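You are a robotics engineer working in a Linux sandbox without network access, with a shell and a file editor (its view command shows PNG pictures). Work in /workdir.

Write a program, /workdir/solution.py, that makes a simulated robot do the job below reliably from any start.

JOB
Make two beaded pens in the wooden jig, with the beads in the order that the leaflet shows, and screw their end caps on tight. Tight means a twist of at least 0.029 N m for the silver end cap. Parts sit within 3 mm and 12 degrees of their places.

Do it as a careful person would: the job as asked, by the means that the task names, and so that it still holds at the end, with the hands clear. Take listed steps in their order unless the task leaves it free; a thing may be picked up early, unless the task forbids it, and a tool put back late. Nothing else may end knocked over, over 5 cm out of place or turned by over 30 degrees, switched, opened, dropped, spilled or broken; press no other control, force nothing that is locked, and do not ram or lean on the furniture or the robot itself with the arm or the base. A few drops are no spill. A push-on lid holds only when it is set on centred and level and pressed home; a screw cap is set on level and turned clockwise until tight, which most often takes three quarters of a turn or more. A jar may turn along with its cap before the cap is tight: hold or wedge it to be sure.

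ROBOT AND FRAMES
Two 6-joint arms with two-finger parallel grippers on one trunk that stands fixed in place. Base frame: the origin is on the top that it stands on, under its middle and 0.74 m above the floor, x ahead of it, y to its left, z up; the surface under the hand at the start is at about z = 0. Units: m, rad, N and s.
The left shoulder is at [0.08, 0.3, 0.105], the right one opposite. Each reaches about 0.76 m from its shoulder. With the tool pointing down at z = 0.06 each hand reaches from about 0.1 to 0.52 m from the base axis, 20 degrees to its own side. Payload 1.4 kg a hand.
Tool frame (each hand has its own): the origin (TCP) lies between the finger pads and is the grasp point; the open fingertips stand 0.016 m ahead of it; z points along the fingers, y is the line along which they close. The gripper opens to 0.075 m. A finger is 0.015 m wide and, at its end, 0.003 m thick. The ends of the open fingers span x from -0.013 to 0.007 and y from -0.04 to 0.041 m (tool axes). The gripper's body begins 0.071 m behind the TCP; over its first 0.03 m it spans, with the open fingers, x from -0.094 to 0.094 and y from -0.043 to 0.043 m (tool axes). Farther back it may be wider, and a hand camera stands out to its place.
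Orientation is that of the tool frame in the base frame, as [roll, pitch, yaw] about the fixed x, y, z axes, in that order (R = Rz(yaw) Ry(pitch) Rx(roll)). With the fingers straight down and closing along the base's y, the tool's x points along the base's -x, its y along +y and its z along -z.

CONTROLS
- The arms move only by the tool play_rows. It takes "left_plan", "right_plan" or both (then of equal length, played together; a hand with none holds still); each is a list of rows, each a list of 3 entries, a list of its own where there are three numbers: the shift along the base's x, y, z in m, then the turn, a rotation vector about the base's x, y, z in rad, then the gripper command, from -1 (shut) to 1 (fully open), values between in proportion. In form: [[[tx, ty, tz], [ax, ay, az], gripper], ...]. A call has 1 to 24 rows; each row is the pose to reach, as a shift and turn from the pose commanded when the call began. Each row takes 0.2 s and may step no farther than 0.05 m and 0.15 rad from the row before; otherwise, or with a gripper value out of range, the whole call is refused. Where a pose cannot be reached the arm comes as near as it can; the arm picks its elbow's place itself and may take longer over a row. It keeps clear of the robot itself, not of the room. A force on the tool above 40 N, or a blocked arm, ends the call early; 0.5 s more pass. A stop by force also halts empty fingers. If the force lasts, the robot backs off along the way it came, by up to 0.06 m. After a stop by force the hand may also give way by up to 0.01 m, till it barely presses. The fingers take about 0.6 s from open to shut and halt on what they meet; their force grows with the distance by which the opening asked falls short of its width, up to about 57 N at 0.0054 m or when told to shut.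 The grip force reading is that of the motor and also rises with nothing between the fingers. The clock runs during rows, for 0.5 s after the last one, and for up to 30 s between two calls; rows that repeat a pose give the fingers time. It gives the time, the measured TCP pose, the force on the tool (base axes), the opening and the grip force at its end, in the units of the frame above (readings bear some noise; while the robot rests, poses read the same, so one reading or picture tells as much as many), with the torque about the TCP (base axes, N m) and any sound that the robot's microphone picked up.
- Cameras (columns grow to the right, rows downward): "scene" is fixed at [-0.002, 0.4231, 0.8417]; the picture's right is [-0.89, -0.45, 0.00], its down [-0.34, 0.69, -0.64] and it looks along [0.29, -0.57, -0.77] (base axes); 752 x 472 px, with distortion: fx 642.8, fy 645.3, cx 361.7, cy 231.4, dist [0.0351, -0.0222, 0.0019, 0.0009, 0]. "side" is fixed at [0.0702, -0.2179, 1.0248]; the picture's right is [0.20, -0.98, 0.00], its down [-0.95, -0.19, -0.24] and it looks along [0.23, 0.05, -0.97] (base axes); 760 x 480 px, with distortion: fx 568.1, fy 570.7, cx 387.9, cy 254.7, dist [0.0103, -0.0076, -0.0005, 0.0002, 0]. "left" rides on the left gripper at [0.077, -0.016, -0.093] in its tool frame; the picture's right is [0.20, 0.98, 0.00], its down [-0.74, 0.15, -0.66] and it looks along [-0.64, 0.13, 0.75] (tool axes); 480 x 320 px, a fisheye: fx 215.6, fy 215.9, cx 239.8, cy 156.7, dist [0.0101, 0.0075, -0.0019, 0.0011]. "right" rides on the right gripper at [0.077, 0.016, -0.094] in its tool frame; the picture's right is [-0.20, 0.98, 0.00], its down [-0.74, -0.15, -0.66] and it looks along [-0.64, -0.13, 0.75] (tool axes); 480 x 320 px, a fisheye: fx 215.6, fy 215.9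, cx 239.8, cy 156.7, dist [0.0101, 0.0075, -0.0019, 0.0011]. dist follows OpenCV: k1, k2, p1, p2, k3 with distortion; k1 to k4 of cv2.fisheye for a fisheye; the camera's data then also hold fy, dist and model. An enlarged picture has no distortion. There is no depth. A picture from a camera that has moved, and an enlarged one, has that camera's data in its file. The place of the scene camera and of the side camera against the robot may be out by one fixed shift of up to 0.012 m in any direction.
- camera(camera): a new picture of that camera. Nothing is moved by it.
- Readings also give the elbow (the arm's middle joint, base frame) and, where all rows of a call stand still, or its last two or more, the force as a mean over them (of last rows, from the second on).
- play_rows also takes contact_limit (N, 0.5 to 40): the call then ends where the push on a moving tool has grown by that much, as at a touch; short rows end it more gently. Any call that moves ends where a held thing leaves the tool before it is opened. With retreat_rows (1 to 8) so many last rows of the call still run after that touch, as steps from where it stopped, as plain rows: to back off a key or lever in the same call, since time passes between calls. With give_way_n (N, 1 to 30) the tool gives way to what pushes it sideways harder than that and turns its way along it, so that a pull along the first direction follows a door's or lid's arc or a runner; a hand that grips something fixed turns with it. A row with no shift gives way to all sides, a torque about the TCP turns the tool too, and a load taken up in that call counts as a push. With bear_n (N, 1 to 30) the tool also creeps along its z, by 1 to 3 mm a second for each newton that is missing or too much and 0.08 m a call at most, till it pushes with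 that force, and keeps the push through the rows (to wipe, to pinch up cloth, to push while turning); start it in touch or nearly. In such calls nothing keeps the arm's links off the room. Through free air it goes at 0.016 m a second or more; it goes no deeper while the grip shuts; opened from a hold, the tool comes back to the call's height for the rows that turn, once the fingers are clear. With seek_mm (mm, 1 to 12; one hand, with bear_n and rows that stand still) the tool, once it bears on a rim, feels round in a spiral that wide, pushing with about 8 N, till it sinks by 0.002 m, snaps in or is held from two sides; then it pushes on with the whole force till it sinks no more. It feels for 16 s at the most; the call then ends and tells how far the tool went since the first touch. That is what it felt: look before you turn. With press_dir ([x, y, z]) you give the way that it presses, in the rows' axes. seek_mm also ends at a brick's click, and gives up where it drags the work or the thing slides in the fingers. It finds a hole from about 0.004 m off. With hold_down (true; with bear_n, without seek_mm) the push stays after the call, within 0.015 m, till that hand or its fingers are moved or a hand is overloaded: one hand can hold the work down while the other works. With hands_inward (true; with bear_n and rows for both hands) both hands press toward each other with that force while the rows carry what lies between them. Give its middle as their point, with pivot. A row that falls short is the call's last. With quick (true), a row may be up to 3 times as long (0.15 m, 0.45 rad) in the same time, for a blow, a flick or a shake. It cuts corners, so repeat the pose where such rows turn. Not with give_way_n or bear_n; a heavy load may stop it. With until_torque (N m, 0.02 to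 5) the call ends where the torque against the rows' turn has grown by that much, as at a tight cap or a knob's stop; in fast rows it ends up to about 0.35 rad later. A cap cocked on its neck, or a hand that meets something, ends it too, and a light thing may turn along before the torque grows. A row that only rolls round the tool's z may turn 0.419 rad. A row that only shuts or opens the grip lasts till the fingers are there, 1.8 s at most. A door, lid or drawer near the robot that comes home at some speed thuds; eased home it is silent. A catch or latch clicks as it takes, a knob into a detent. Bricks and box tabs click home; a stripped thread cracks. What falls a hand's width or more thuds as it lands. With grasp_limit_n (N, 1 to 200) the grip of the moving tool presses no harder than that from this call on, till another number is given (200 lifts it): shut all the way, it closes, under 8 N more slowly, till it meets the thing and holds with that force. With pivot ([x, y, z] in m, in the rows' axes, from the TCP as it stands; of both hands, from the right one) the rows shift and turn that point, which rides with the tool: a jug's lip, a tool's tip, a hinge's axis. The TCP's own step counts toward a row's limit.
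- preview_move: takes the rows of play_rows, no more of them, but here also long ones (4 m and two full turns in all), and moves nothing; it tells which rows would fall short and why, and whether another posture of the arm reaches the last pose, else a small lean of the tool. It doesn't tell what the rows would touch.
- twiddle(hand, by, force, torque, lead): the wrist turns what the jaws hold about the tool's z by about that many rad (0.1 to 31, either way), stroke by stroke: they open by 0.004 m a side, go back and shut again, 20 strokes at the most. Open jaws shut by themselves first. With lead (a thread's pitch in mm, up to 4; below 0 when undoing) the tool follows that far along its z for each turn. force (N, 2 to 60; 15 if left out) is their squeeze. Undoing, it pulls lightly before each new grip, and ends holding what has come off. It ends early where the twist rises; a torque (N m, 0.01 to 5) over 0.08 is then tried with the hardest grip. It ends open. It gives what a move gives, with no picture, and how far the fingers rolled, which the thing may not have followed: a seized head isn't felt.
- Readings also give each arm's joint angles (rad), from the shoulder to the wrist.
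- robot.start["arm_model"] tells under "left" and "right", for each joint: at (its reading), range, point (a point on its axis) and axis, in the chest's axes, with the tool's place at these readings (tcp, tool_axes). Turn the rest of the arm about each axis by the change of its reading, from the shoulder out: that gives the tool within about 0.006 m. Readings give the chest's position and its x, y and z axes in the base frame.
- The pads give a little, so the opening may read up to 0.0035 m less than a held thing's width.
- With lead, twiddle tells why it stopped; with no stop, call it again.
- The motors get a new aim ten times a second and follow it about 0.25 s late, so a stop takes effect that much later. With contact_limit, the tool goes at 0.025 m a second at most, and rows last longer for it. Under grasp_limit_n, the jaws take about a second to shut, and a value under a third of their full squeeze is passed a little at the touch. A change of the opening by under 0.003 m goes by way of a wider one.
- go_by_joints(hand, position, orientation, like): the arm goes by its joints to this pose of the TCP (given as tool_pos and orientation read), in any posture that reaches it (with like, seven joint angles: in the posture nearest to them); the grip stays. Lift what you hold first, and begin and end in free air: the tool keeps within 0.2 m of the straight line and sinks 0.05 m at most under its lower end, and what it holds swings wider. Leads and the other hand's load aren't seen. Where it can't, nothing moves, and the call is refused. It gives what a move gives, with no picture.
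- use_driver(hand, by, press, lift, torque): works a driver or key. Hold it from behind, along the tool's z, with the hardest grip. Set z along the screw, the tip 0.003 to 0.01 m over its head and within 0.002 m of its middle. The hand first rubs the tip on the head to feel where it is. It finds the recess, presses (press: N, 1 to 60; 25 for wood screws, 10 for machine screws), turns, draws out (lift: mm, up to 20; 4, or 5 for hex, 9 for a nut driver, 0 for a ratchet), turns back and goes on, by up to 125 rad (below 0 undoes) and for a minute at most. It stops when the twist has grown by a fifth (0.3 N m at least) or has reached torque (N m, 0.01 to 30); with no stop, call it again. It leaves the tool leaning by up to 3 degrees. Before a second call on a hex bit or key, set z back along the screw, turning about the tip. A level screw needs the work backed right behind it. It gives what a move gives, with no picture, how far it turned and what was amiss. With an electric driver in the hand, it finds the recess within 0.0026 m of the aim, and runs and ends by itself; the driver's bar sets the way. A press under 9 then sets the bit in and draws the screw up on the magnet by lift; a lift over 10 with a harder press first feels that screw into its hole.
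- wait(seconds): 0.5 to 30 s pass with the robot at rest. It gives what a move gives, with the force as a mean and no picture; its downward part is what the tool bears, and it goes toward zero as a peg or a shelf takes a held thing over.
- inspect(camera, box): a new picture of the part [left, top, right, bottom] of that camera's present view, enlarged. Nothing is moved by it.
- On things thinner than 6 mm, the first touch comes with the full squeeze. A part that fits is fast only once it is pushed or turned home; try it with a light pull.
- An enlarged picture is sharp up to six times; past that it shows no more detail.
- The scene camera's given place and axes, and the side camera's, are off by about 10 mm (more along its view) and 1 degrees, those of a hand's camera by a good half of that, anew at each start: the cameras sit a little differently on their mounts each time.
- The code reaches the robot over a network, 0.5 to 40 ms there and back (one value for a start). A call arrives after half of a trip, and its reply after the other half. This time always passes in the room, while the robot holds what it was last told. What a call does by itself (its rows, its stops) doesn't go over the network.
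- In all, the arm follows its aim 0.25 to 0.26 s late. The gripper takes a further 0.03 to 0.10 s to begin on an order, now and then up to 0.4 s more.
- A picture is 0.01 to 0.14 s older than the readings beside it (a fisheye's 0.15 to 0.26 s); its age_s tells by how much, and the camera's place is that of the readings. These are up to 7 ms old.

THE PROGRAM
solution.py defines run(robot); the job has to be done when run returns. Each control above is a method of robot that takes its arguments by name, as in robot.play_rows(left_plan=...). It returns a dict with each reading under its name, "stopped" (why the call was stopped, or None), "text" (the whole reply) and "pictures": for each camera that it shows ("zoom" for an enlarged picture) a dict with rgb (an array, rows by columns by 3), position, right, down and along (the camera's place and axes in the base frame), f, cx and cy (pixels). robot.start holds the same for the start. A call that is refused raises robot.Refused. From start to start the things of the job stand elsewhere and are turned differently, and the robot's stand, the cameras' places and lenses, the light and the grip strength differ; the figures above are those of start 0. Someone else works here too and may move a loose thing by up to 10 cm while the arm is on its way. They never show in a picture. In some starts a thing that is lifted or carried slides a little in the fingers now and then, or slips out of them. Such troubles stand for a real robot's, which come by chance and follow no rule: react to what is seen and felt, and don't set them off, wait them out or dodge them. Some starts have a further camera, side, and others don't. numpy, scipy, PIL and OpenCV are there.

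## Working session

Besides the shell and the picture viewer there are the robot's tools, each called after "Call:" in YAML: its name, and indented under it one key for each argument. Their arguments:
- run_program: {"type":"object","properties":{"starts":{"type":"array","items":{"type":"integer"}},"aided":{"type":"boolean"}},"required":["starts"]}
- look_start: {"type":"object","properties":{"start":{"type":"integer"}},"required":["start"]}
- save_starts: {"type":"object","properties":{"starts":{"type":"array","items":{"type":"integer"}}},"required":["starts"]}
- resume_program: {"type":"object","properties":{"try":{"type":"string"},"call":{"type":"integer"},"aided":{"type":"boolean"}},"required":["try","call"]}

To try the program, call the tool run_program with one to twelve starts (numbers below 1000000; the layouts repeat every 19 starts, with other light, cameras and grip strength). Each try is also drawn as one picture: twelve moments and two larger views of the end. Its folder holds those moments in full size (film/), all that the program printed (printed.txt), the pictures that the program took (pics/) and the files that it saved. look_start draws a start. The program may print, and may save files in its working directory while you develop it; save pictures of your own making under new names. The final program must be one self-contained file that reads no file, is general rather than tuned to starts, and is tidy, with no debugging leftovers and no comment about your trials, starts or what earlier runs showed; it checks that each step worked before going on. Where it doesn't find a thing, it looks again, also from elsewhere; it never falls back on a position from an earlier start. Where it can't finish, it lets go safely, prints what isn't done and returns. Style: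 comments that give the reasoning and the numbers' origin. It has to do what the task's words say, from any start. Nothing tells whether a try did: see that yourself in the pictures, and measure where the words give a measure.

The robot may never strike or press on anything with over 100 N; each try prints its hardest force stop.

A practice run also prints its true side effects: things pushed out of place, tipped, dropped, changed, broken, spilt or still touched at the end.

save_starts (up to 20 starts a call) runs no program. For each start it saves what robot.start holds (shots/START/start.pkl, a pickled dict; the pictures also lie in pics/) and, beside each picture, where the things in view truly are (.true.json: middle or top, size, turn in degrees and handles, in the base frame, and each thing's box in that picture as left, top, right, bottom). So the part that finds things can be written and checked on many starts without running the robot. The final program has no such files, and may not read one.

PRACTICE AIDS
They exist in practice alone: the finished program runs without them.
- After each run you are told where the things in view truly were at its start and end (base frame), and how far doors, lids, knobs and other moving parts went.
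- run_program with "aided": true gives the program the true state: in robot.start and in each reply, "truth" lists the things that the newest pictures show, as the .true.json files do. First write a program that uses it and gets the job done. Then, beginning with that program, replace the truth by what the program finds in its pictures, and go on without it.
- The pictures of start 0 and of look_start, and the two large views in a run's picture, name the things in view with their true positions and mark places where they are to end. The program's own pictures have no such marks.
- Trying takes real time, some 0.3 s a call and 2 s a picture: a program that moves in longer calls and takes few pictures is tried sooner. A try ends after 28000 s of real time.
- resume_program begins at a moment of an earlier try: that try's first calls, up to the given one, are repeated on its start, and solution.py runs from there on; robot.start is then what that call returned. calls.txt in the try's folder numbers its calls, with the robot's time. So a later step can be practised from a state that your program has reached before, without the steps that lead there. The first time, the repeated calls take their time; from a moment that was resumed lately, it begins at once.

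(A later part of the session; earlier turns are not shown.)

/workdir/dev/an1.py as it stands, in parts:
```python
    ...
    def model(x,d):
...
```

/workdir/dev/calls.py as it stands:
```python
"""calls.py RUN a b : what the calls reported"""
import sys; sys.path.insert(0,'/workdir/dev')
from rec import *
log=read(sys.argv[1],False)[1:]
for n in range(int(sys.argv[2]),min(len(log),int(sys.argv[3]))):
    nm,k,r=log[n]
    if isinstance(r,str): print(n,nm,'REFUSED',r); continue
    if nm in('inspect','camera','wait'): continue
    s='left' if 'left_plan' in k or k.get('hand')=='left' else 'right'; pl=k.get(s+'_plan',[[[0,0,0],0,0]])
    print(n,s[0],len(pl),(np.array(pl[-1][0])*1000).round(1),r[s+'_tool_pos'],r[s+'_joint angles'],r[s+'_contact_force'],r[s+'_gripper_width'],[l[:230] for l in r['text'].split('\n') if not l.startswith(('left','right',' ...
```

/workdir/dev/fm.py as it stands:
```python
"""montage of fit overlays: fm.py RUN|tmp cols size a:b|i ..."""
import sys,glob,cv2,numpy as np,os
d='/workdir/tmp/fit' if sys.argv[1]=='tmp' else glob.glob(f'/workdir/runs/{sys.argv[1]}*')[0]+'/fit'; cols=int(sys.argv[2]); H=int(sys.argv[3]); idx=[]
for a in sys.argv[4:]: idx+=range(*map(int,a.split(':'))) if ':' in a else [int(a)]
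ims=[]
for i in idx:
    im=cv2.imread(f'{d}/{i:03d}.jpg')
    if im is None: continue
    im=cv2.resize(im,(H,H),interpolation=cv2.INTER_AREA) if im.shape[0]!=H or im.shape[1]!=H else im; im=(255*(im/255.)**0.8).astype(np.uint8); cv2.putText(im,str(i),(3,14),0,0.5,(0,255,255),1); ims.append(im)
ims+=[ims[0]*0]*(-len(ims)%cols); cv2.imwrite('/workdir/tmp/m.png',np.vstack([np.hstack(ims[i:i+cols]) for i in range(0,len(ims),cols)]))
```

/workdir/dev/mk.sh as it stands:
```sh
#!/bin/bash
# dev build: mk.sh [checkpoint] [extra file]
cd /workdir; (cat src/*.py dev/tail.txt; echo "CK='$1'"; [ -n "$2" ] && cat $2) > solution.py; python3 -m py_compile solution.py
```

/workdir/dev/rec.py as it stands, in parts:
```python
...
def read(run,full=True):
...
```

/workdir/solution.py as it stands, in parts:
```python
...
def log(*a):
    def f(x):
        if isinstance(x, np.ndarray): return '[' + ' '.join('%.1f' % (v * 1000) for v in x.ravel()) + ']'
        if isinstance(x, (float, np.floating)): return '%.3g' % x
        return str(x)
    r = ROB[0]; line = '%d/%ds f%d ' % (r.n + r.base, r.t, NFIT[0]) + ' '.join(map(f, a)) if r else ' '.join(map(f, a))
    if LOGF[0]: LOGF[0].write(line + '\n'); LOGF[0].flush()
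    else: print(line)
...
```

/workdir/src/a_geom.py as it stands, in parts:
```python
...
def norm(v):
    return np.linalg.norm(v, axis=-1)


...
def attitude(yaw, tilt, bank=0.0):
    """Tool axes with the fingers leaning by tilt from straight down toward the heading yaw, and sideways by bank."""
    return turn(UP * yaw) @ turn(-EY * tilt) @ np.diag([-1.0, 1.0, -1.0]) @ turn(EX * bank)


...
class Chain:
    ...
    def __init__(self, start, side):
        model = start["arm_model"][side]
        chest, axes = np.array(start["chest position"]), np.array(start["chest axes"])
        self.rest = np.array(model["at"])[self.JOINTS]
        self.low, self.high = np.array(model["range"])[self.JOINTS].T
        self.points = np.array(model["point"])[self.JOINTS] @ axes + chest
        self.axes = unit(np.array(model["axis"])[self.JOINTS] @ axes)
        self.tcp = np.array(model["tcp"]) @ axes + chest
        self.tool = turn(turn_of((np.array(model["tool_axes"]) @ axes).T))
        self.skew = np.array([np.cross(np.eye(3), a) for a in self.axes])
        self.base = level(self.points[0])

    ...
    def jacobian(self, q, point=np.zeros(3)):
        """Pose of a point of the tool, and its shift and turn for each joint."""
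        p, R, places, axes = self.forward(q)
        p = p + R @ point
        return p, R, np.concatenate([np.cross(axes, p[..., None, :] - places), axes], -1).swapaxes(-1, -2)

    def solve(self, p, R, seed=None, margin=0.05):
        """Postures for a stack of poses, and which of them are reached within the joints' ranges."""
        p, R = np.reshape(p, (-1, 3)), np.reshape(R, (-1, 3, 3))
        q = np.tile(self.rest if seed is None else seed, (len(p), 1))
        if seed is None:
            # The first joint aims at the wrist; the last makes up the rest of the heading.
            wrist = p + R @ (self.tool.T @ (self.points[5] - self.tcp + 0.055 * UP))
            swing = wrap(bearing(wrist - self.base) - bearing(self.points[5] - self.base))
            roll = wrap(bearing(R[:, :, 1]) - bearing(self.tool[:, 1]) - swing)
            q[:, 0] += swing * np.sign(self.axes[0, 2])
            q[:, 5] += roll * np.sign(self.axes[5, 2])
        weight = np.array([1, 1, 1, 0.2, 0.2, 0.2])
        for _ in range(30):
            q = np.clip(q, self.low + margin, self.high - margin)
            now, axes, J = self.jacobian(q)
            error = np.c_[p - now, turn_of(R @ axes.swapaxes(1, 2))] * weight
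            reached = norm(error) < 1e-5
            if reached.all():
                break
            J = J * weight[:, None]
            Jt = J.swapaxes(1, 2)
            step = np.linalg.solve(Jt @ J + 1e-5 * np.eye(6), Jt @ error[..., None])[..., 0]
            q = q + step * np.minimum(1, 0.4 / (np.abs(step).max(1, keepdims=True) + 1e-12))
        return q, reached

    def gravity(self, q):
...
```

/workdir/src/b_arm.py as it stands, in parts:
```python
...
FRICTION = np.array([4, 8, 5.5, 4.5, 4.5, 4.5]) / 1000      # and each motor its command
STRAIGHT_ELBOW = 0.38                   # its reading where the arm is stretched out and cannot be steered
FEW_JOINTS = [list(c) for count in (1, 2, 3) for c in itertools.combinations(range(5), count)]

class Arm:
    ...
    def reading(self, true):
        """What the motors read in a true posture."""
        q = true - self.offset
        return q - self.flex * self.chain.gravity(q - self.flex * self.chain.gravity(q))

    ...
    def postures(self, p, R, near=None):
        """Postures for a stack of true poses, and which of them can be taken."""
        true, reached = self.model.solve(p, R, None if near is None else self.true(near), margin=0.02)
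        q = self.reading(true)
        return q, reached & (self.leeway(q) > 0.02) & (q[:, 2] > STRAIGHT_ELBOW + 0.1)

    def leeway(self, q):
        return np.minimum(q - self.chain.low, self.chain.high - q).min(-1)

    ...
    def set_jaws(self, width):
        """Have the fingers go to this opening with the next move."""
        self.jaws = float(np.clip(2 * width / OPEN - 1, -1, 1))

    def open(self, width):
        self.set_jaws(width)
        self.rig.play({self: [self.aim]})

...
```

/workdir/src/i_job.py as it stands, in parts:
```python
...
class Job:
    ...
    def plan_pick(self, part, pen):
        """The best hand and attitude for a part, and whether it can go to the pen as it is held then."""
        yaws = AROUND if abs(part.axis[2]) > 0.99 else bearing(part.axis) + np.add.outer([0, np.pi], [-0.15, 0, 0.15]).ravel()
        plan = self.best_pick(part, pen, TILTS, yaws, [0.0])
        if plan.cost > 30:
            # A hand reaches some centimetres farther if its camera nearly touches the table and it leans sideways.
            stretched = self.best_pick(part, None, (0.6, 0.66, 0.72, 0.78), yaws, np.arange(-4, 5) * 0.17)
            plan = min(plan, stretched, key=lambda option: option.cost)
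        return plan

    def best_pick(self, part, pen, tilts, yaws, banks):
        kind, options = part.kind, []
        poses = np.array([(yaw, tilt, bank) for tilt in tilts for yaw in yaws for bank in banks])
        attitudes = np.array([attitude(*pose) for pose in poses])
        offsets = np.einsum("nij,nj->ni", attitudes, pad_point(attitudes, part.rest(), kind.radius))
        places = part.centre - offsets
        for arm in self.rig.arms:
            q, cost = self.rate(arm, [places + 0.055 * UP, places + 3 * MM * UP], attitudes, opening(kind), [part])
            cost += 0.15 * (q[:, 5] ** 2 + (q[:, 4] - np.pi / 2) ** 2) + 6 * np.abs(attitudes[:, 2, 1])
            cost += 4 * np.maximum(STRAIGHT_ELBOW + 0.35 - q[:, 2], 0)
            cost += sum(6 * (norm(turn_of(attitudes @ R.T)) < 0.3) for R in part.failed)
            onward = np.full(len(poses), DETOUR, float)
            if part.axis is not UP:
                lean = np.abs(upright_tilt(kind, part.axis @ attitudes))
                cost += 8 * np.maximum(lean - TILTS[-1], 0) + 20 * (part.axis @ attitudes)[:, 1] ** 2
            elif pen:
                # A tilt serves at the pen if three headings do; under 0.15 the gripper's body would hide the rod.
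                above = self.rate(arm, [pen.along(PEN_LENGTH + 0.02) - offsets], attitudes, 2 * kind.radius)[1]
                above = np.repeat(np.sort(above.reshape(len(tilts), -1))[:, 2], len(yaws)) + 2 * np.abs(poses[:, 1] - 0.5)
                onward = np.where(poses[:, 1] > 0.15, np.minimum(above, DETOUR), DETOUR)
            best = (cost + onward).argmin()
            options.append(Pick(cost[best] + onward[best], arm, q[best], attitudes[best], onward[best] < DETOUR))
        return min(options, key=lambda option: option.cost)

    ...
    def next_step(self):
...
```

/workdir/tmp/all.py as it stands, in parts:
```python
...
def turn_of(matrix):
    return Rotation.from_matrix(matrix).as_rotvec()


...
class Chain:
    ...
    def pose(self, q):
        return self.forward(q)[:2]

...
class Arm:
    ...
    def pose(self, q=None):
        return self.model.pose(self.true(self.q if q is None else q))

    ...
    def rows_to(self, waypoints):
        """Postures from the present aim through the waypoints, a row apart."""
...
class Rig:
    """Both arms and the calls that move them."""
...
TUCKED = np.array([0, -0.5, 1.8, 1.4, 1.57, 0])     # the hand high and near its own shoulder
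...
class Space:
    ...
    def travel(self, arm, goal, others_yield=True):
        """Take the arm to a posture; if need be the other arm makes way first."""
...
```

```bash
cd /workdir; cat > dev/lg.sh <<'E'
#!/bin/bash
# lg.sh RUN [pattern] : short view of a log
for d in /workdir/runs/$1*; do echo "== $(basename $d)"; grep -E "${2:-TROUBLE|Error|Trouble:|Lost:|END|LEFT}" $d/log.txt | cut -c1-${3:-150}; done
E
chmod +x dev/lg.sh; dev/lg.sh 041 "TROUBLE|Error|Trouble:|Lost:|END| rub "; tail -n +22 runs/041_start109/log.txt | cut -c1-150 | head -60
```

```text
== 041_start102
77/88s f11 rub [-0.4 -0.1 -11.3]
106/126s f18 rub [0.3 -0.5 -10.3]
157/181s f28 TROUBLE the left arm was held up on its way (stopped in row 2 (left hand): the arm was blocked (hand on something outside); the commanded
230/271s f42 TROUBLE the fingers missed the daisy bead
231/276s f42 TROUBLE the left arm was held up on its way (None)
241/292s f43 TROUBLE the left arm was held up on its way (None)
242/294s f43 TROUBLE the right arm was held up on its way (None)
243/295s f43 TROUBLE the right arm was held up on its way (None)
<run_path>.Trouble: the right arm was held up on its way (None)
243/295s f43 END
== 041_start108
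77/84s f11 rub [1.2 -0.9 -7.8]
106/118s f18 rub [3.9 -2.4 -0.1]
110/126s f18 rub [4.8 -2.1 -4.3]
152/176s f27 TROUBLE the left arm was held up on its way (None)
153/177s f27 TROUBLE the left arm was held up on its way (None)
154/179s f27 TROUBLE the left arm was held up on its way (None)
155/180s f27 TROUBLE the left arm was held up on its way (None)
156/181s f27 TROUBLE the left arm was held up on its way (None)
157/183s f27 TROUBLE the left arm was held up on its way (None)
<run_path>.Trouble: the left arm was held up on its way (None)
157/183s f27 END
== 041_start109
76/87s f11 rub [0.1 -0.8 0.3]
80/95s f11 rub [0.8 -0.3 -0.3]
84/103s f11 rub [-0.5 -0.2 -6.2]
113/138s f18 rub [-0.4 -0.2 -11.1]
120/149s f20 TROUBLE the left arm was held up on its way (None)
132/163s f21 TROUBLE the fingers missed the purple bead
139/172s f23 TROUBLE the purple bead is out of reach
249/302s f34 TROUBLE the purple bead is out of reach
<run_path>.Lost: the purple bead is out of reach
<run_path>.Trouble: the left arm was held up on its way (None)
251/308s f34 END
== 041_start97
76/87s f11 rub [-0.9 -0.1 -10.8]
104/122s f18 rub [0.3 -0.4 -10.6]
361/394s f76 TROUBLE the right arm was held up on its way (None)
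363/396s f76 TROUBLE the right arm was held up on its way (None)
365/398s f76 TROUBLE the right arm was held up on its way (None)
367/399s f76 TROUBLE the right arm was held up on its way (None)
369/401s f76 TROUBLE the right arm was held up on its way (None)
371/403s f76 TROUBLE the right arm was held up on its way (None)
<run_path>.Trouble: the right arm was held up on its way (None)
371/403s f76 END
119/143s f20 seated 0.928 [0.2 -0.0 1.6]
119/143s f20 STEP fetch_part purple bead
119/143s f20 pick [677.1 -11.2 7.4] [0.0 0.0 1000.0] left 11.3 -0.0257 0.78 False
120/149s f20 TROUBLE the left arm was held up on its way (None)
120/149s f20 STEP fetch_part purple bead
120/149s f20 pick [677.1 -11.2 7.4] [0.0 0.0 1000.0] left 11.9 -0.343 0.78 False
124/154s f21 axis 0.906 [739.9 198.3 642.8]
124/154s f21 seen 0.708 [2.7 -2.4 8.2]
129/158s f21 down [1.0 -1.7 6.0]
130/160s f21 width 0.0151
132/163s f21 TROUBLE the fingers missed the purple bead
132/163s f21 STEP fetch_part purple bead
132/163s f21 pick [687.8 -15.7 13.6] [0.0 0.0 1000.0] left 11.1 -1.08 0.72 False
136/168s f22 axis 0.687 [-965.9 258.8 0.0]
139/172s f23 axis 0.345 [541.7 -541.7 642.8]
139/172s f23 seen 0.654 [-6.2 3.0 3.2]
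139/172s f23 STEP fetch_part purple bead
139/172s f23 pick [684.1 -15.8 15.9] [541.7 -541.7 642.8] right 91.7 -0.418 0.78 False
139/172s f23 TROUBLE the purple bead is out of reach
201/244s f23 chart pur255,-398 pur677,-11 dai208,-334 dai202,90 yel297,-136 yel358,54 pin271,69 pin249,-74 end234,-244 end408,150
201/244s f23 STEP fetch_part purple bead
201/244s f23 pick [255.3 -398.1 7.4] [0.0 0.0 1000.0] right 0.767 -0.873 0.55 True
205/252s f24 axis 0.726 [-739.9 198.3 642.8]
208/255s f25 axis 0.98 [-383.0 663.4 642.8]
208/255s f25 seen 0.654 [-0.6 -2.4 2.8]
213/261s f25 down [0.2 -0.1 0.8]
214/262s f25 width 0.0175
215/264s f25 STEP thread
221/273s f27 rod 0.729 0.701 [0.1 -1.3 8.9] [4.3 -0.2 16.9] [376.0 -181.8 160.5] [-0.8 -0.3 -1.7] [-0.9 -0.4 -1.8]
230/279s f29 rod 0.71 0.706 [-0.5 -0.5 2.4] [4.7 -0.2 16.4] [375.7 -182.0 161.0] [-0.7 -0.3 -1.5] [-0.7 -0.3 -1.5]
231/280s f29 dip [1.0 -0.7 -6.2] [-0.7 -1.0 -0.3]
235/283s f30 on 0.613 [0.9 1.2] True
235/283s f30 STEP fetch_part purple bead
235/283s f30 pick [677.0 -10.7 7.4] [0.0 0.0 1000.0] left 11.4 -0.2 0.78 False
239/292s f31 axis 0.765 [739.9 198.3 642.8]
242/295s f32 axis 0.566 [739.9 198.3 642.8]
242/295s f32 seen 0.725 [5.8 -2.7 8.8]
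242/295s f32 STEP fetch_part purple bead
242/295s f32 pick [690.1 -14.3 14.0] [739.9 198.3 642.8] left 17.5 -0.255 0.78 False
246/299s f33 axis 0.525 [-663.4 383.0 642.8]
249/302s f34 axis 0.749 [-663.4 383.0 642.8]
249/302s f34 seen 0.637 [-8.6 1.3 1.6]
249/302s f34 STEP fetch_part purple bead
249/302s f34 pick [683.1 -13.3 15.2] [-663.4 383.0 642.8] right 106 -0.213 0.66 False
249/302s f34 TROUBLE the purple bead is out of reach
251/308s f34 Traceback (most recent call last):
  File "solution.py", line 1842, in do
    step[0](*step[1])
    ~~~~~~~^^^^^^^^^^
  File "solution.py", line 1637, in fetch_part
    raise Lost(f"the {kind.name} is out of reach")
<run_path>.Lost: the purple bead is out of reach

During handling of the above exception, another exception occurred:

Traceback (most recent call last):
  File "solution.py", line 1930, in run
    (DEV if 'DEV' in globals() else Job.do)(job)
    ~~~~~~~~~~~~~~~~~~~~~~~~~~~~~~~~~~~~~~~^^^^^
  File "solution.py", line 1852, in do
```

```bash
cd /workdir; python3 dev/calls.py 041_start109 119 120; python3 dev/calls.py 041_start109 249 251; echo; python3 dev/calls.py 041_start108 146 154; echo; python3 dev/calls.py 041_start97 359 363; echo;  python3 dev/calls.py 041_start102 155 158;python3 dev/calls.py 041_start102 226 243
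```

```text
119 l 16 [300.9  51.5 -44.5] [0.6671, -0.0147, 0.0884] [0.471, 1.045, 0.0, 0.716, 0.382, 1.689, 0.579] [-6.6, 2.5, -1.7] 0.032 []
249 r 5 [-133.5 -115.     5.9] [0.2387, -0.3022, 0.2257] [-0.007, -0.506, 0.0, 1.799, 1.386, 1.576, -0.003] [0.1, -0.5, 0.3] 0.0316 []
250 l 14 [-468.6  211.5   82.7] [0.2067, 0.2008, 0.184] [0.618, -0.318, 0.0, 1.838, 1.449, 1.6, 0.023] [1.1, -0.5, 1.4] 0.075 []

146 l 2 [ -2.6   5.1 -15.5] [0.1726, 0.3688, 0.0363] [-0.12, 0.14, 0.0, 2.278, 1.21, 1.798, -0.41] [0.6, -0.4, 0.6] 0.032 []
147 l 3 [ -0.1  -1.8 -14.5] [0.1726, 0.3678, 0.0284] [-0.117, 0.162, 0.0, 2.292, 1.176, 1.798, -0.4] [3.2, -0.9, 7.7] 0.0318 []
148 l 1 [0. 0. 0.] [0.1725, 0.3678, 0.0284] [-0.115, 0.162, 0.0, 2.292, 1.176, 1.799, -0.401] [2.8, -1.1, 6.7] 0.017 []
149 l 5 [ 2.9  1.4 61.2] [0.1731, 0.3684, 0.0775] [-0.119, 0.059, 0.0, 2.182, 1.389, 1.799, -0.401] [-0.6, 0.2, -0.9] 0.017 []
150 r 10 [ -39.9 -304.6   13.3] [0.2363, -0.3008, 0.2253] [0.002, -0.511, 0.0, 1.803, 1.395, 1.578, 0.005] [-0.2, 1.2, 0.1] 0.032 []
151 l 17 [  24.  -291.1   -0.7] [0.2155, 0.2952, 0.1151] [0.438, 0.049, 0.0, 2.016, 1.524, 1.826, -0.478] [-0.1, 0.4, 0.3] 0.017 []
152 l 7 [0. 0. 0.] [0.2154, 0.2954, 0.1153] [0.438, 0.049, 0.0, 2.016, 1.524, 1.826, -0.478] [-0.5, -0.3, -1.0] 0.017 []
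153 l 7 [0. 0. 0.] [0.2155, 0.296, 0.1153] [0.436, 0.049, 0.0, 2.016, 1.524, 1.827, -0.48] [-0.1, 0.5, 0.3] 0.017 []

359 l 12 [-125.3  186.2   46.4] [0.236, 0.3002, 0.2251] [0.003, -0.508, 0.0, 1.803, 1.396, 1.578, 0.009] [0.8, 0.2, 1.7] 0.0751 []
360 r 8 [ 7.9  0.7 -8.6] [0.3774, -0.0447, 0.2076] [0.625, 0.504, 0.0, 0.843, 1.525, 1.26, -0.77] [-1.5, -0.8, -0.2] 0.0297 []
361 l 1 [ 4.3 -1.2  0.3] [0.2375, 0.3003, 0.2226] [-0.003, -0.494, 0.0, 1.801, 1.396, 1.571, 0.0] [-1.0, 0.5, -2.6] 0.0751 []
362 r 1 [0. 0. 0.] [0.3774, -0.0447, 0.2076] [0.625, 0.504, 0.0, 0.843, 1.525, 1.26, -0.77] [-1.7, 0.6, -1.6] 0.0297 []

155 l 15 [-432.3   -9.7   -1.3] [0.6618, 0.0804, 0.0229] [0.276, 1.203, 0.0, 0.504, 0.712, 1.299, 0.063] [6.3, -1.4, -0.1] 0.0164 ['stops so far: 1', 'stopped in row 2 (left hand): the arm was blocked (hand on something outside); the commanded pose is now the measured one']
156 l 1 [0 0 0] [0.6669, 0.0792, 0.0298] [0.276, 1.218, 0.0, 0.456, 0.719, 1.297, 0.063] [0.4, -0.3, 1.5] 0.0164 ['stops so far: 1']
157 l 14 [-407.7  -15.4   61.4] [0.2555, 0.0645, 0.0863] [0.798, -0.4, 0.0, 2.48, 0.25, 1.51, 0.335] [1.3, -1.5, 1.0] 0.0164 ['stops so far: 1']
226 l 11 [  2.3  -3.6 -15.3] [0.457, -0.0691, 0.0749] [0.675, 0.838, 0.0, 0.885, 0.988, 1.141, -0.838] [-0.2, 0.9, -0.3] 0.0349 ['stops so far: 1']
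227 l 1 [0. 0. 0.] [0.4572, -0.07, 0.0744] [0.675, 0.836, 0.0, 0.892, 0.977, 1.134, -0.841] [0.7, -0.4, 0.4] 0.0004 ['stops so far: 1']
228 l 1 [0. 0. 0.] [0.4572, -0.0701, 0.0745] [0.675, 0.836, 0.0, 0.892, 0.977, 1.134, -0.841] [0.9, -0.9, 0.0] 0.0351 ['stops so far: 1']
229 l 5 [ 6.6  8.  96.4] [0.4653, -0.0629, 0.1476] [0.654, 0.99, 0.0, 0.311, 1.374, 1.129, -0.859] [-2.1, 0.2, -0.2] 0.0351 ['stops so far: 1']
230 l 13 [-223.8  371.3  110.9] [0.2404, 0.3087, 0.2549] [-0.035, -0.433, 0.0, 1.628, 1.494, 1.576, -0.037] [0.6, -0.6, 2.1] 0.0351 ['stops so far: 1']
231 r 9 [  91.7   27.7 -144. ] [0.4629, -0.0705, 0.0686] [0.482, 0.667, 0.0, 1.147, 1.096, 1.276, -0.857] [-1.4, -1.2, 0.1] 0.035 ['stops so far: 1']
232 r 3 [ -2.    2.9 -27.1] [0.4612, -0.0698, 0.0409] [0.485, 0.677, 0.0, 1.239, 1.0, 1.276, -0.857] [-0.3, -0.3, -0.1] 0.035 ['stops so far: 1']
235 r 2 [ -2.5   1.  -15.9] [0.459, -0.0677, 0.0257] [0.492, 0.679, 0.0, 1.299, 0.935, 1.278, -0.857] [-1.1, -1.2, 0.4] 0.035 ['stops so far: 1']
236 r 3 [  1.3  -2.6 -14.5] [0.4598, -0.0696, 0.0121] [0.487, 0.684, 0.0, 1.344, 0.88, 1.276, -0.857] [-0.1, -0.6, 2.6] 0.035 ['stops so far: 1']
237 r 1 [0. 0. 0.] [0.4581, -0.0693, 0.0118] [0.487, 0.684, 0.0, 1.344, 0.885, 1.272, -0.857] [-2.5, -0.7, 1.3] 0.0197 ['stops so far: 1']
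238 r 5 [-0.8  1.4 64.4] [0.4581, -0.0697, 0.0599] [0.487, 0.658, 0.0, 1.197, 1.061, 1.269, -0.857] [-1.8, -0.4, -0.9] 0.0197 ['stops so far: 1']
239 r 9 [-79.6  61.4 132.8] [0.3794, -0.0064, 0.1973] [0.773, 0.506, 0.0, 0.899, 1.333, 1.665, 0.063] [2.9, 2.9, 1.0] 0.0195 ['stops so far: 1']
240 l 13 [ 126.1 -159.4  -35.5] [0.365, 0.1531, 0.2172] [0.23, 0.061, 0.0, 1.461, 1.337, 0.878, -1.292] [0.1, 0.2, 0.7] 0.0748 ['stops so far: 1']
241 r 7 [-108.2   71.5 -143.8] [0.308, 0.0518, 0.1424] [0.986, 0.414, 0.0, 1.264, 1.059, 1.655, 0.037] [1.5, 3.0, 1.4] 0.0195 ['stops so far: 1']
242 r 1 [-1.8  2.   7.5] [0.3063, 0.0528, 0.1455] [0.988, 0.403, 0.0, 1.271, 1.052, 1.646, 0.031] [0.1, 0.3, 0.1] 0.0195 ['stops so far: 1']
```

```bash
cd /workdir; python3 dev/calls.py 041_start102 143 156;  python3 dev/calls.py 041_start102 217 227; sed -n '/f2[5-8] /p;/f4[0-3] /p' runs/041_start102/log.txt | cut -c1-140; python3 dev/fm.py 041_start109 5 340 20:25 30:34
```

```text
144 l 16 [ 315.4   61.8 -100.9] [0.6741, 0.0774, 0.0783] [0.276, 1.087, 0.0, 0.581, 0.614, 1.299, 0.059] [-5.1, 1.4, -0.4] 0.032 []
145 l 3 [  1.1   7.1 -21. ] [0.6761, 0.0799, 0.0511] [0.271, 1.077, 0.0, 0.705, 0.503, 1.297, 0.058] [6.9, -1.2, 0.6] 0.032 []
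148 l 2 [  7.5 -10.  -19.8] [0.6879, 0.0729, 0.0508] [0.276, 1.155, 0.0, 0.572, 0.527, 1.299, 0.059] [-6.1, 1.5, 0.6] 0.032 []
149 l 1 [1.  1.1 2.8] [0.6847, 0.0748, 0.0349] [0.272, 1.161, 0.0, 0.611, 0.508, 1.29, 0.059] [2.0, -1.1, 2.6] 0.032 []
150 l 1 [0.6 2.7 3. ] [0.6858, 0.0749, 0.0449] [0.272, 1.15, 0.0, 0.599, 0.518, 1.29, 0.059] [-4.0, 0.1, -0.4] 0.032 []
151 l 1 [ 0.2 -0.5 -2.6] [0.6865, 0.0741, 0.0422] [0.274, 1.155, 0.0, 0.599, 0.511, 1.29, 0.059] [4.0, 0.2, 1.1] 0.032 []
152 l 3 [ -1.7  -3.3 -20.6] [0.6867, 0.0721, 0.0337] [0.278, 1.161, 0.0, 0.621, 0.483, 1.295, 0.059] [2.9, 0.0, 4.6] 0.032 []
153 l 1 [0. 0. 0.] [0.6876, 0.0723, 0.0319] [0.278, 1.162, 0.0, 0.63, 0.471, 1.3, 0.059] [-2.8, 1.1, 0.3] 0.0165 []
154 l 5 [ 2.2  4.4 65.1] [0.6882, 0.0756, 0.0886] [0.272, 1.187, 0.0, 0.368, 0.681, 1.3, 0.059] [1.4, -0.6, -0.5] 0.0164 []
155 l 15 [-432.3   -9.7   -1.3] [0.6618, 0.0804, 0.0229] [0.276, 1.203, 0.0, 0.504, 0.712, 1.299, 0.063] [6.3, -1.4, -0.1] 0.0164 ['stops so far: 1', 'stopped in row 2 (left hand): the arm was blocked (hand on something outside); the commanded pose is now the measured one']
217 l 20 [ 43.8 149.5  25.6] [0.403, 0.1593, 0.208] [0.34, 0.171, 0.0, 1.328, 1.204, 1.358, -0.408] [-1.8, 0.6, -1.5] 0.0349 ['stops so far: 1']
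218 l 7 [  50.7 -233.7 -131.6] [0.4578, -0.0685, 0.0847] [0.675, 0.834, 0.0, 0.853, 1.014, 1.148, -0.827] [-2.8, 3.4, -2.1] 0.0349 ['stops so far: 1']
219 l 3 [ -2.3   1.4 -30.7] [0.4579, -0.0692, 0.0851] [0.677, 0.834, 0.0, 0.852, 1.012, 1.148, -0.827] [0.1, -1.0, 0.1] 0.0349 ['stops so far: 1']
222 l 5 [ -2.1  -1.  -14.4] [0.4572, -0.0685, 0.079] [0.677, 0.836, 0.0, 0.869, 1.0, 1.15, -0.82] [0.7, 0.0, -0.6] 0.0349 ['stops so far: 1']
223 l 1 [-1.9  3.3  8.1] [0.4551, -0.0657, 0.082] [0.679, 0.801, 0.0, 0.923, 0.969, 1.162, -0.803] [3.8, -2.7, 0.8] 0.0349 ['stops so far: 1']
224 l 1 [-1.5 -0.3 -8.7] [0.4552, -0.0655, 0.0819] [0.677, 0.801, 0.0, 0.925, 0.969, 1.162, -0.803] [2.6, -0.4, -1.0] 0.0349 ['stops so far: 1']
225 l 1 [-0.8 -0.6 -0.9] [0.4552, -0.0655, 0.082] [0.677, 0.799, 0.0, 0.925, 0.969, 1.162, -0.803] [1.9, -1.0, -0.4] 0.0349 ['stops so far: 1']
226 l 11 [  2.3  -3.6 -15.3] [0.457, -0.0691, 0.0749] [0.675, 0.838, 0.0, 0.885, 0.988, 1.141, -0.838] [-0.2, 0.9, -0.3] 0.0349 ['stops so far: 1']
139/158s f26 rod 0.696 0.817 [-0.2 -0.2 1.8] [4.0 -0.0 18.2] [375.6 -79.6 158.9] [-0.2 -0.1 -0.5] [-0.3 -0.2 -0.6]
140/159s f26 dip [0.6 0.7 -5.3] [0.4 -0.3 0.2]
144/163s f27 on 0.788 [0.4 1.0] True
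144/163s f27 STEP fetch_part purple bead
144/163s f27 pick [681.9 81.9 7.4] [0.0 0.0 1000.0] left 10.7 -0.418 0.78 False
148/170s f28 axis 0.992 [-907.7 -243.2 342.0]
148/170s f28 seen 0.7 [6.7 -1.9 5.8]
153/174s f28 down [2.0 -0.4 4.5]
154/176s f28 width 0.0165
155/178s f28 STEP put_down
155/178s f28 put [259.6 76.0 0.0] 2.34 0.797 0.137
157/181s f28 TROUBLE the left arm was held up on its way (stopped in row 2 (left hand): the arm was blocked (hand on something outside); the
157/181s f28 STEP put_down
157/181s f28 put [259.6 76.0 0.0] 2.31 0.797 0.137
161/190s f28 STEP fetch_part purple bead
161/190s f28 pick [259.9 76.1 7.4] [0.0 0.0 1000.0] left 0.72 -0.873 0.55 True
212/247s f40 rod 0.742 0.837 [-0.2 -0.2 3.8] [3.3 -0.2 19.2] [376.4 -79.2 158.1] [-0.2 -0.1 -0.5] [-0.5 -0.3 -1.3]
213/247s f40 dip [0.4 0.1 -6.9] [-1.5 -1.2 -1.6]
217/251s f41 on 0.73 [-0.9 1.4] True
217/251s f41 STEP fetch_part daisy bead
217/251s f41 pick [460.0 -60.0 8.9] [0.0 0.0 1000.0] left 1.08 -1.57 0.55 True
222/260s f42 axis 1.04 [664.5 -664.5 342.0]
222/260s f42 seen 0.727 [-1.7 -0.4 2.1]
227/267s f42 down [1.5 3.8 50.7]
228/269s f42 width 0.0004
230/271s f42 TROUBLE the fingers missed the daisy bead
230/271s f42 STEP fetch_part daisy bead
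230/271s f42 pick [458.4 -61.0 10.5] [0.0 0.0 1000.0] right 0.721 -4.54 0.55 True
231/276s f42 TROUBLE the left arm was held up on its way (None)
231/276s f42 STEP fetch_part daisy bead
231/276s f42 pick [458.4 -61.0 10.5] [0.0 0.0 1000.0] right 0.948 1.4 0.45 True
235/280s f43 axis 1.17 [664.5 664.5 342.0]
235/280s f43 seen 0.74 [-1.9 0.3 0.1]
237/283s f43 down [-0.6 0.4 1.4]
238/284s f43 width 0.0197
239/286s f43 STEP thread
241/292s f43 TROUBLE the left arm was held up on its way (None)
241/292s f43 STEP put_down
241/292s f43 put [259.6 76.0 0.0] 1.34 0.46 0
242/294s f43 TROUBLE the right arm was held up on its way (None)
242/294s f43 STEP put_down
242/294s f43 put [259.6 76.0 0.0] 1.25 0.46 0
243/295s f43 TROUBLE the right arm was held up on its way (None)
243/295s f43 Traceback (most recent call last):
243/295s f43 END
```

View /workdir/tmp/m.png

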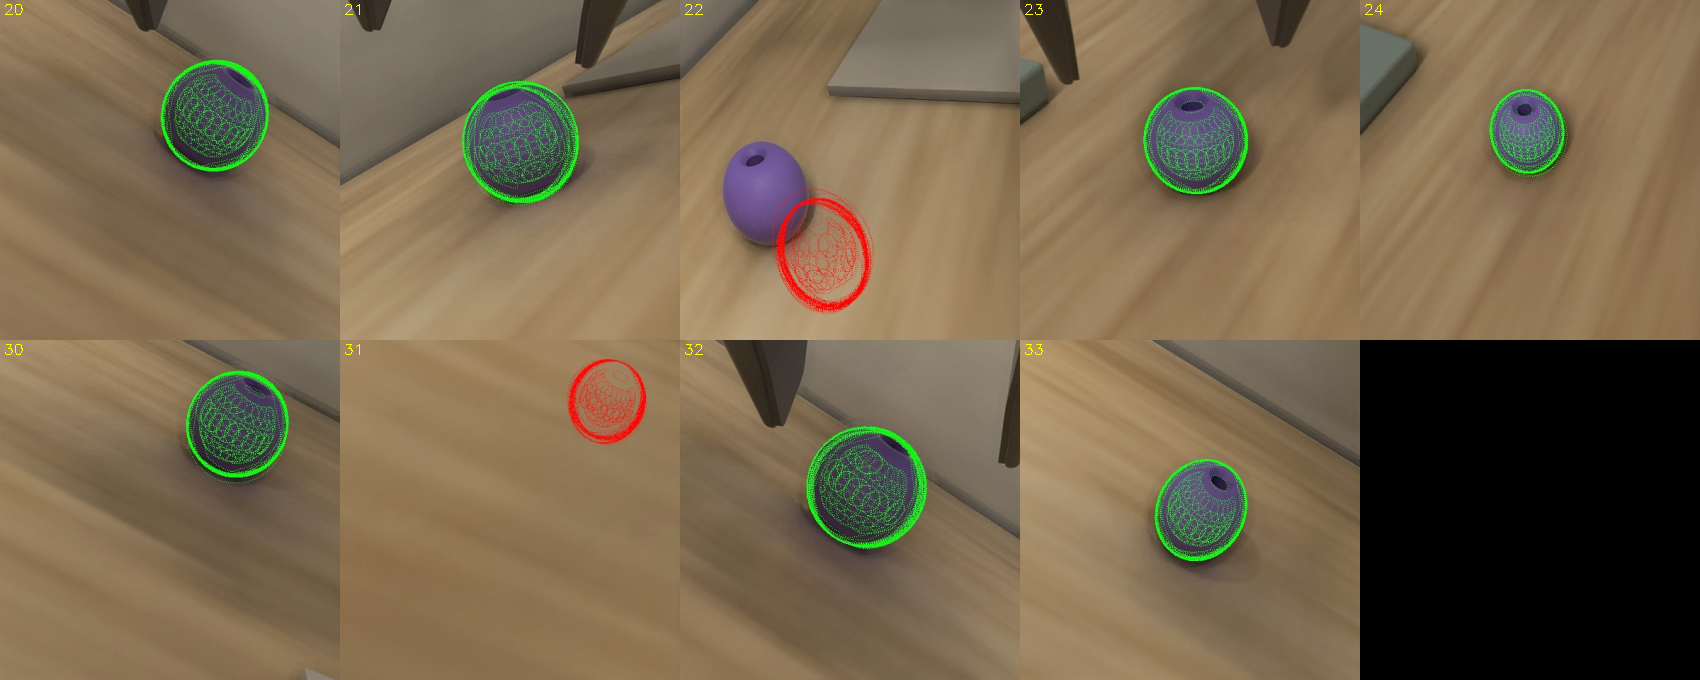

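```bash
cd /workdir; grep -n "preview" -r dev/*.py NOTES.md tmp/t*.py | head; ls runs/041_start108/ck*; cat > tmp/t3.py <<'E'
def pv(job,plans):
    call={}
    for arm,rows in plans.items():
        p0,R0=arm.chain.pose(arm.aim)
        call[arm.side+'_plan']=[[(p-p0).tolist(),turn_of(R@R0.T).tolist(),arm.jaws] for p,R in zip(*arm.chain.pose(np.array(rows)))]
    try: r=job.rig.robot.preview_move(**call); log({k:v for k,v in r.items() if k!='text'}); log(r['text'])
    except job.rig.robot.Refused as e: log('REFUSED',e)
_play=Rig.play
def DEV(job):
    def play(s,plans,**o):
        for a,w in plans.items(): log('PLAY',a.side,np.round(a.aim,2).tolist(),np.round(w,2).tolist())
        pv(job,{a:a.rows_to(w)[:20] for a,w in plans.items()})
        r=_play(s,plans,**o); log('AT',[np.round(a.q,2).tolist() for a in plans]); return r
    Rig.play=play
    s=job.next_step(); s[0](*s[1])
E
dev/mk.sh 041_start108/ck0150.pkl tmp/t3.py
```

```text
tmp/t2.py:12:        try: r=rig.robot.preview_move(right_plan=[[(pp-p0).tolist(),turn_of(RR@R0.T).tolist(),-0.2] for pp,RR in zip(ps,Rs)])['text']
runs/041_start108/ck0053.pkl
runs/041_start108/ck0061.pkl
runs/041_start108/ck0083.pkl
runs/041_start108/ck0091.pkl
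runs/041_start108/ck0116.pkl
runs/041_start108/ck0124.pkl
runs/041_start108/ck0142.pkl
runs/041_start108/ck0150.pkl
runs/041_start108/ck0152.pkl
runs/041_start108/ck0153.pkl
runs/041_start108/ck0154.pkl
runs/041_start108/ck0155.pkl
runs/041_start108/ck0156.pkl
```

Call:
resume_program:
  try: "041_start108"
  call: 150

```text
start 108: the program ran to its end; ended at 177 s after 4 calls; force stops 0; side effects: pen bead is still touched; picture: runs/042_start108/film.png
truly, at the start (base frame, m): pen blank middle [0.471, 0.302, 0.082], turned -113.0 degrees; purple round bead middle [0.167, 0.367, 0.008], turned 45.0 degrees; black daisy bead middle [0.307, 0.326, 0.019], turned -162.0 degrees; yellow drum bead middle [0.235, 0.18, 0.007], turned 14.0 degrees; pink round bead middle [0.289, 0.2, 0.007], turned -110.0 degrees; pen blank middle [0.441, 0.237, 0.082], turned -113.0 degrees; purple round bead middle [0.357, -0.203, 0.008], turned -74.0 degrees; black daisy bead middle [0.398, -0.14, 0.009], turned -13.0 degrees; yellow drum bead middle [0.1, 0.026, 0.007], turned -82.0 degrees; pink round bead middle [0.367, -0.031, 0.007], turned -88.0 degrees; silver end cap middle [0.359, 0.371, 0.006], turned -87.0 degrees; silver end cap middle [0.396, 0.056, 0.007], turned -153.0 degrees; pen blank rack middle [0.456, 0.27, 0.02], turned -113.0 degrees; bead board middle [0.273, 0.306, 0.008], turned -90.0 degrees; bearing cover middle [0.315, 0.45, 0.005], turned -87.0 degrees; catch tray middle [0.43, 0.475, 0.009], turned -90.0 degrees
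truly, at the end (base frame, m): pen blank middle [0.275, 0.1, 0.082], turned -150.0 degrees; purple round bead middle [0.208, 0.288, 0.095], turned 9.0 degrees; black daisy bead middle [0.307, 0.326, 0.019], turned -162.0 degrees; yellow drum bead middle [0.235, 0.18, 0.007], turned 14.0 degrees; pink round bead middle [0.289, 0.2, 0.007], turned -110.0 degrees; pen blank middle [0.275, 0.02, 0.082], turned -150.0 degrees; purple round bead middle [0.274, 0.02, 0.101], turned -56.0 degrees; black daisy bead middle [0.398, -0.14, 0.009], turned -13.0 degrees; yellow drum bead middle [0.1, 0.026, 0.007], turned -82.0 degrees; pink round bead middle [0.367, -0.031, 0.007], turned -88.0 degrees; silver end cap middle [0.359, 0.371, 0.006], turned -87.0 degrees; silver end cap middle [0.396, 0.056, 0.007], turned -153.0 degrees; bead board middle [0.273, 0.306, 0.008], turned -90.0 degrees; crank handle middle [0.187, 0.471, 0.009], turned -90.0 degrees; bearing cover middle [0.315, 0.45, 0.005], turned -87.0 degrees; pen blank rack middle [0.455, 0.27, 0.02], turned -113.0 degrees
```

```bash
cd /workdir; cut -c1-900 runs/042_start108/log.txt | head -30
```

```text
150/0s f0 STEP put_down
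150/0s f0 put [184.5 71.7 0.0] 1.28 -0.452 0
150/0s f0 PLAY right [0.98, 0.17, 1.32, 1.19, 1.63, 0.08] [[-0.01, -0.51, 1.8, 1.4, 1.56, -0.0]]
151/0s f0 {'stopped': None, 'every row is in reach': '', 'pictures': {}}
151/0s f0 every row is in reach
152/174s f0 AT [[0.0, -0.5, 1.8, 1.4, 1.58, 0.0]]
152/174s f0 PLAY left [-0.12, 0.05, 2.17, 1.4, 1.8, -0.41] [[1.42, 0.05, 1.72, 1.78, 1.89, -0.62], [1.41, 0.06, 1.73, 1.77, 1.89, -0.61], [1.33, 0.4, 1.72, 1.41, 1.92, -0.68]]
153/174s f0 {'stopped': None, 'left hand would fall short': 'row 6, 7, 8, 9, 10, 11, 12, 13, 14, 15, 16 (row 6: joint 4 at its end (1 is at the shoulder); short by 0.022 m and 0.14 rad; another posture of the arm reaches the last pose)', 'pictures': {}}
153/174s f0 left hand would fall short: row 6, 7, 8, 9, 10, 11, 12, 13, 14, 15, 16 (row 6: joint 4 at its end (1 is at the shoulder); short by 0.022 m and 0.14 rad; another posture of the arm reaches the last pose)
154/176s f0 AT [[0.44, 0.05, 2.01, 1.52, 1.83, -0.48]]
154/176s f0 Traceback (most recent call last):
  File "solution.py", line 1930, in run
    (DEV if 'DEV' in globals() else Job.do)(job)
    ~~~~~~~~~~~~~~~~~~~~~~~~~~~~~~~~~~~~~~~^^^^^
  File "solution.py", line 1950, in DEV
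    s=job.next_step(); s[0](*s[1])
                       ~~~~^^^^^^^
  File "solution.py", line 1695, in put_down
    self.space.travel(arm, q)
    ~~~~~~~~~~~~~~~~~^^^^^^^^
  File "solution.py", line 1089, in travel
    raise Trouble(f"the {arm.side} arm was held up on its way ({stopped})")
<run_path>.Trouble: the left arm was held up on its way (None)

154/176s f0 END
```

```bash
cd /workdir; python3 - <<'E'
def sub(f,a,b):
    s=open(f).read(); assert s.count(a)==1,(f,a,s.count(a)); open(f,'w').write(s.replace(a,b))
sub('src/a_geom.py','''        self.points = np.array(model["point"])''','''        self.low[2] = 0.42      # the arm is stretched out at 0.38, and cannot be steered about there
        self.points = np.array(model["point"])''')
sub('src/a_geom.py','''        weight = np.array([1, 1, 1, 0.2, 0.2, 0.2])
        for _ in range(30):
            q = np.clip(q, self.low + margin, self.high - margin)
            now, axes, J = self.jacobian(q)
            error = np.c_[p - now, turn_of(R @ axes.swapaxes(1, 2))] * weight
            reached = norm(error) < 1e-5
            if reached.all():
                break
            J = J * weight[:, None]
            Jt = J.swapaxes(1, 2)
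            step = np.linalg.solve(Jt @ J + 1e-5 * np.eye(6), Jt @ error[..., None])[..., 0]
            q = q + step * np.minimum(1, 0.4 / (np.abs(step).max(1, keepdims=True) + 1e-12))
        return q, reached
''','''        weight, live = np.array([1, 1, 1, 0.1, 0.1, 0.1]), np.arange(len(p))
        q, reached = np.clip(q, low, high), np.zeros(len(p), bool)
        for _ in range(25):
            now, axes, J = self.jacobian(q[live])
            error = np.c_[p[live] - now, turn_of(R[live] @ axes.swapaxes(1, 2))] * weight
            reached[live] = norm(error) < 1e-5
            Jt, free = (J * weight[:, None]).swapaxes(1, 2), True
            for _ in range(2):
                # Joints that the step would take past their ends are left out of it.
                Jt = Jt * free
                step = np.linalg.solve(Jt @ Jt.swapaxes(1, 2) + 1e-5 * np.eye(6), Jt @ error[..., None])[..., 0]
                free = np.where(step > 0, q[live] < high, q[live] > low)[..., None]
            q[live] = np.clip(q[live] + step * 0.4 / np.maximum(np.abs(step).max(1, keepdims=True), 0.4), low, high)
            live = live[np.abs(step).max(1) > 1e-5]
            if not len(live):
                break
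        return q, reached
''')
sub('src/a_geom.py','''    def solve(self, p, R, seed=None, margin=0.05):
        """Postures for a stack of poses, and which of them are reached within the joints' ranges."""
''','''    def solve(self, p, R, low, high, seed=None):
        """Postures between low and high that come nearest to a stack of poses, and which of them get there."""
''')
sub('src/b_arm.py','''        true, reached = self.model.solve(p, R, None if near is None else self.true(near), margin=0.02)
        q = self.reading(true)
        return q, reached & (self.leeway(q) > 0.02) & (q[:, 2] > STRAIGHT_ELBOW + 0.1)''','''        low, high = self.chain.low + 0.03, self.chain.high - 0.03
        error = self.true(self.chain.rest) - self.chain.rest
        true, reached = self.model.solve(p, R, low + error, high + error, None if near is None else self.true(near))
        return np.clip(self.reading(true), low - 0.02, high + 0.02), reached & (self.leeway(self.reading(true)) > 0.01)''')
sub('src/b_arm.py','''STRAIGHT_ELBOW = 0.38                   # its reading where the arm is stretched out and cannot be steered
''','')
sub('src/i_job.py','''            cost += 4 * np.maximum(STRAIGHT_ELBOW + 0.35 - q[:, 2], 0)
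''','''            cost += 4 * np.maximum(arm.chain.low[2] + 0.3 - q[:, 2], 0)
''')
sub('src/i_job.py','(0.6, 0.66, 0.72, 0.78)','(0.6, 0.66, 0.72)')
E
cat > tmp/t3.py <<'E'
def pv(job,plans):
    call={}
    for arm,rows in plans.items():
        p0,R0=arm.chain.pose(arm.aim)
        call[arm.side+'_plan']=[[(p-p0).tolist(),turn_of(R@R0.T).tolist(),arm.jaws] for p,R in zip(*arm.chain.pose(np.array(rows)))]
    try: r=job.rig.robot.preview_move(**call); return r['text']
    except job.rig.robot.Refused as e: return 'REFUSED '+str(e)
def DEV(job):
    rig=job.rig; L,Rr=rig.arms; rng=np.random.default_rng(0); out=[]
    for a in rig.arms: a.set_jaws(0.03)
    job.space.travel(L,TUCKED); job.space.travel(Rr,TUCKED)
    def rnd(a,c):
        while True:
            R=np.array([attitude(y,t) for y,t in zip(rng.uniform(-3.1,3.1,60),rng.uniform(-0.3,0.9,60))])
            q,ok=a.postures(c+rng.uniform(-1,1,(60,3))*[0.12,0.12,0.1],R)
            if ok.any(): return q[ok][0]
    t0=time.time()
    for i in range(500):
        c=np.array([rng.uniform(0.2,0.45),rng.uniform(-0.2,0.2),0.13]); qa,qb=rnd(L,c),rnd(Rr,c)
        A,B=(np.r_[np.linspace(a.aim,q,4)[1:],np.linspace(a.aim,q,4)[-1:].repeat(21,0)] if k else None for a,q,k in ((L,qa,1),(Rr,qb,1)))
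        if i%2: B=np.r_[[Rr.aim]*3,np.linspace(Rr.aim+(qb-Rr.aim)*0.2,qb,21)]
        else: A=np.r_[[L.aim]*3,np.linspace(L.aim+(qa-L.aim)*0.2,qa,21)]
        t=pv(job,{L:A,Rr:B}); out.append((A,B,t))
        if i<12: log(t)
        if time.time()-t0>400: break
    pickle.dump(out,open('pv.pkl','wb')); log(len(out),time.time()-t0)
E
dev/mk.sh 041_start108/ck0053.pkl tmp/t3.py; sed -i 's/^for r in .*:$/for r in [RUNS[3],RUNS[6]]:/' tmp/j.py; time python3 tmp/j.py
```

```text
7 10 0.2s pur679,81 l c11.2 t0.66 relay; pin225,-44 l c9.0 t0.66 relay [('r', 23, np.float64(0.45)), ('l', 23, np.float64(0.45))]
14 10 0.2s pur678,-12 l c12.1 t0.72 relay [('r', 23, np.float64(0.35)), ('r', 23, np.float64(0.35))]
real	0m20.688s
user	0m21.763s
sys	0m0.402s
```

Call:
resume_program:
  try: "041_start108"
  call: 53

```text
start 108: the program ran to its end; ended at 58 s after 502 calls; force stops 0; side effects: none; picture: runs/043_start108/film.png
truly, at the start (base frame, m): pen blank middle [0.471, 0.302, 0.082], turned -113.0 degrees; purple round bead middle [0.167, 0.367, 0.008], turned 45.0 degrees; black daisy bead middle [0.307, 0.326, 0.019], turned -162.0 degrees; yellow drum bead middle [0.235, 0.18, 0.007], turned 14.0 degrees; pink round bead middle [0.289, 0.2, 0.007], turned -110.0 degrees; pen blank middle [0.441, 0.237, 0.082], turned -113.0 degrees; purple round bead middle [0.357, -0.203, 0.008], turned -74.0 degrees; black daisy bead middle [0.398, -0.14, 0.009], turned -13.0 degrees; yellow drum bead middle [0.1, 0.026, 0.007], turned -82.0 degrees; pink round bead middle [0.367, -0.031, 0.007], turned -88.0 degrees; silver end cap middle [0.359, 0.371, 0.006], turned -87.0 degrees; silver end cap middle [0.396, 0.056, 0.007], turned -153.0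 degrees; pen blank rack middle [0.456, 0.27, 0.02], turned -113.0 degrees; bead board middle [0.273, 0.306, 0.008], turned -90.0 degrees; bearing cover middle [0.315, 0.45, 0.005], turned -87.0 degrees; catch tray middle [0.43, 0.475, 0.009], turned -90.0 degrees
truly, at the end (base frame, m): pen blank middle [0.471, 0.302, 0.082], turned -113.0 degrees; purple round bead middle [0.167, 0.367, 0.008], turned 45.0 degrees; black daisy bead middle [0.307, 0.326, 0.019], turned -162.0 degrees; yellow drum bead middle [0.235, 0.18, 0.007], turned 14.0 degrees; pink round bead middle [0.289, 0.2, 0.007], turned -110.0 degrees; pen blank middle [0.441, 0.237, 0.082], turned -113.0 degrees; purple round bead middle [0.357, -0.203, 0.008], turned -74.0 degrees; black daisy bead middle [0.398, -0.14, 0.009], turned -13.0 degrees; yellow drum bead middle [0.1, 0.026, 0.007], turned -82.0 degrees; pink round bead middle [0.367, -0.031, 0.007], turned -88.0 degrees; silver end cap middle [0.359, 0.371, 0.006], turned -87.0 degrees; silver end cap middle [0.396, 0.056, 0.007], turned -153.0 degrees; bead board middle [0.273, 0.306, 0.008], turned -90.0 degrees; bead board middle [0.255, -0.14, 0.008], turned -90.0 degrees; crank handle middle [0.187, 0.471, 0.009], turned -90.0 degrees; bearing cover middle [0.315, 0.45, 0.005], turned -87.0 degrees
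```

```bash
cd /workdir; cut -c1-400 runs/043_start108/log.txt | head -30
```

```text
56/43s f0 left hand would fall short: row 21, 22, 23, 24 (row 21: the arm would meet the other arm; short by 0.015 m and 0.017 rad; another posture of the arm reaches the last pose)
57/43s f0 right hand would fall short: row 18, 19, 20, 21, 22, 23, 24 (row 18: the arm would meet the other arm; short by 0.018 m and 0.07 rad; another posture of the arm reaches the last pose)
58/43s f0 left hand would fall short: row 23, 24 (row 23: the arm would meet the other arm; short by 0.023 m and 0.052 rad; another posture of the arm reaches the last pose)
59/43s f0 right hand would fall short: row 15, 16, 17, 18, 19, 20, 21, 22, 23, 24 (row 15: the arm would meet the other arm; short by 0.005 m and 0.017 rad; another posture of the arm reaches the last pose)
60/43s f0 left hand would fall short: row 20, 21, 22, 23, 24 (row 20: the arm would meet the other arm; short by 0.014 m and 0.017 rad; another posture of the arm reaches the last pose)
61/43s f0 right hand would fall short: row 10, 11, 12, 13, 14, 15, 16, 17, 18, 19, 20, 21, 22, 23, 24 (row 10: the arm would meet the other arm; short by 0.012 m and 0.052 rad; another posture of the arm reaches the last pose)
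62/43s f0 every row is in reach
63/43s f0 every row is in reach
64/43s f0 left hand would fall short: row 22, 23, 24 (row 22: the arm would meet the other arm; short by 0.014 m and 0.035 rad; another posture of the arm reaches the last pose)
65/43s f0 right hand would fall short: row 19, 20, 21, 22, 23, 24 (row 19: the arm would meet the other arm; short by 0.006 m and 0.035 rad; another posture of the arm reaches the last pose)
66/43s f0 left hand would fall short: row 7, 8, 9, 10, 11, 12, 13, 14, 15, 16, 17, 18, 19, 20, 21, 22, 23, 24 (row 7: the arm would meet the other arm; short by 0.012 m and 0.087 rad; another posture of the arm reaches the last pose)
67/43s f0 right hand would fall short: row 22, 23, 24 (row 22: the arm would meet the other arm; short by 0.018 m and 0.017 rad; another posture of the arm reaches the last pose)
555/43s f0 500 133
555/43s f0 END
```

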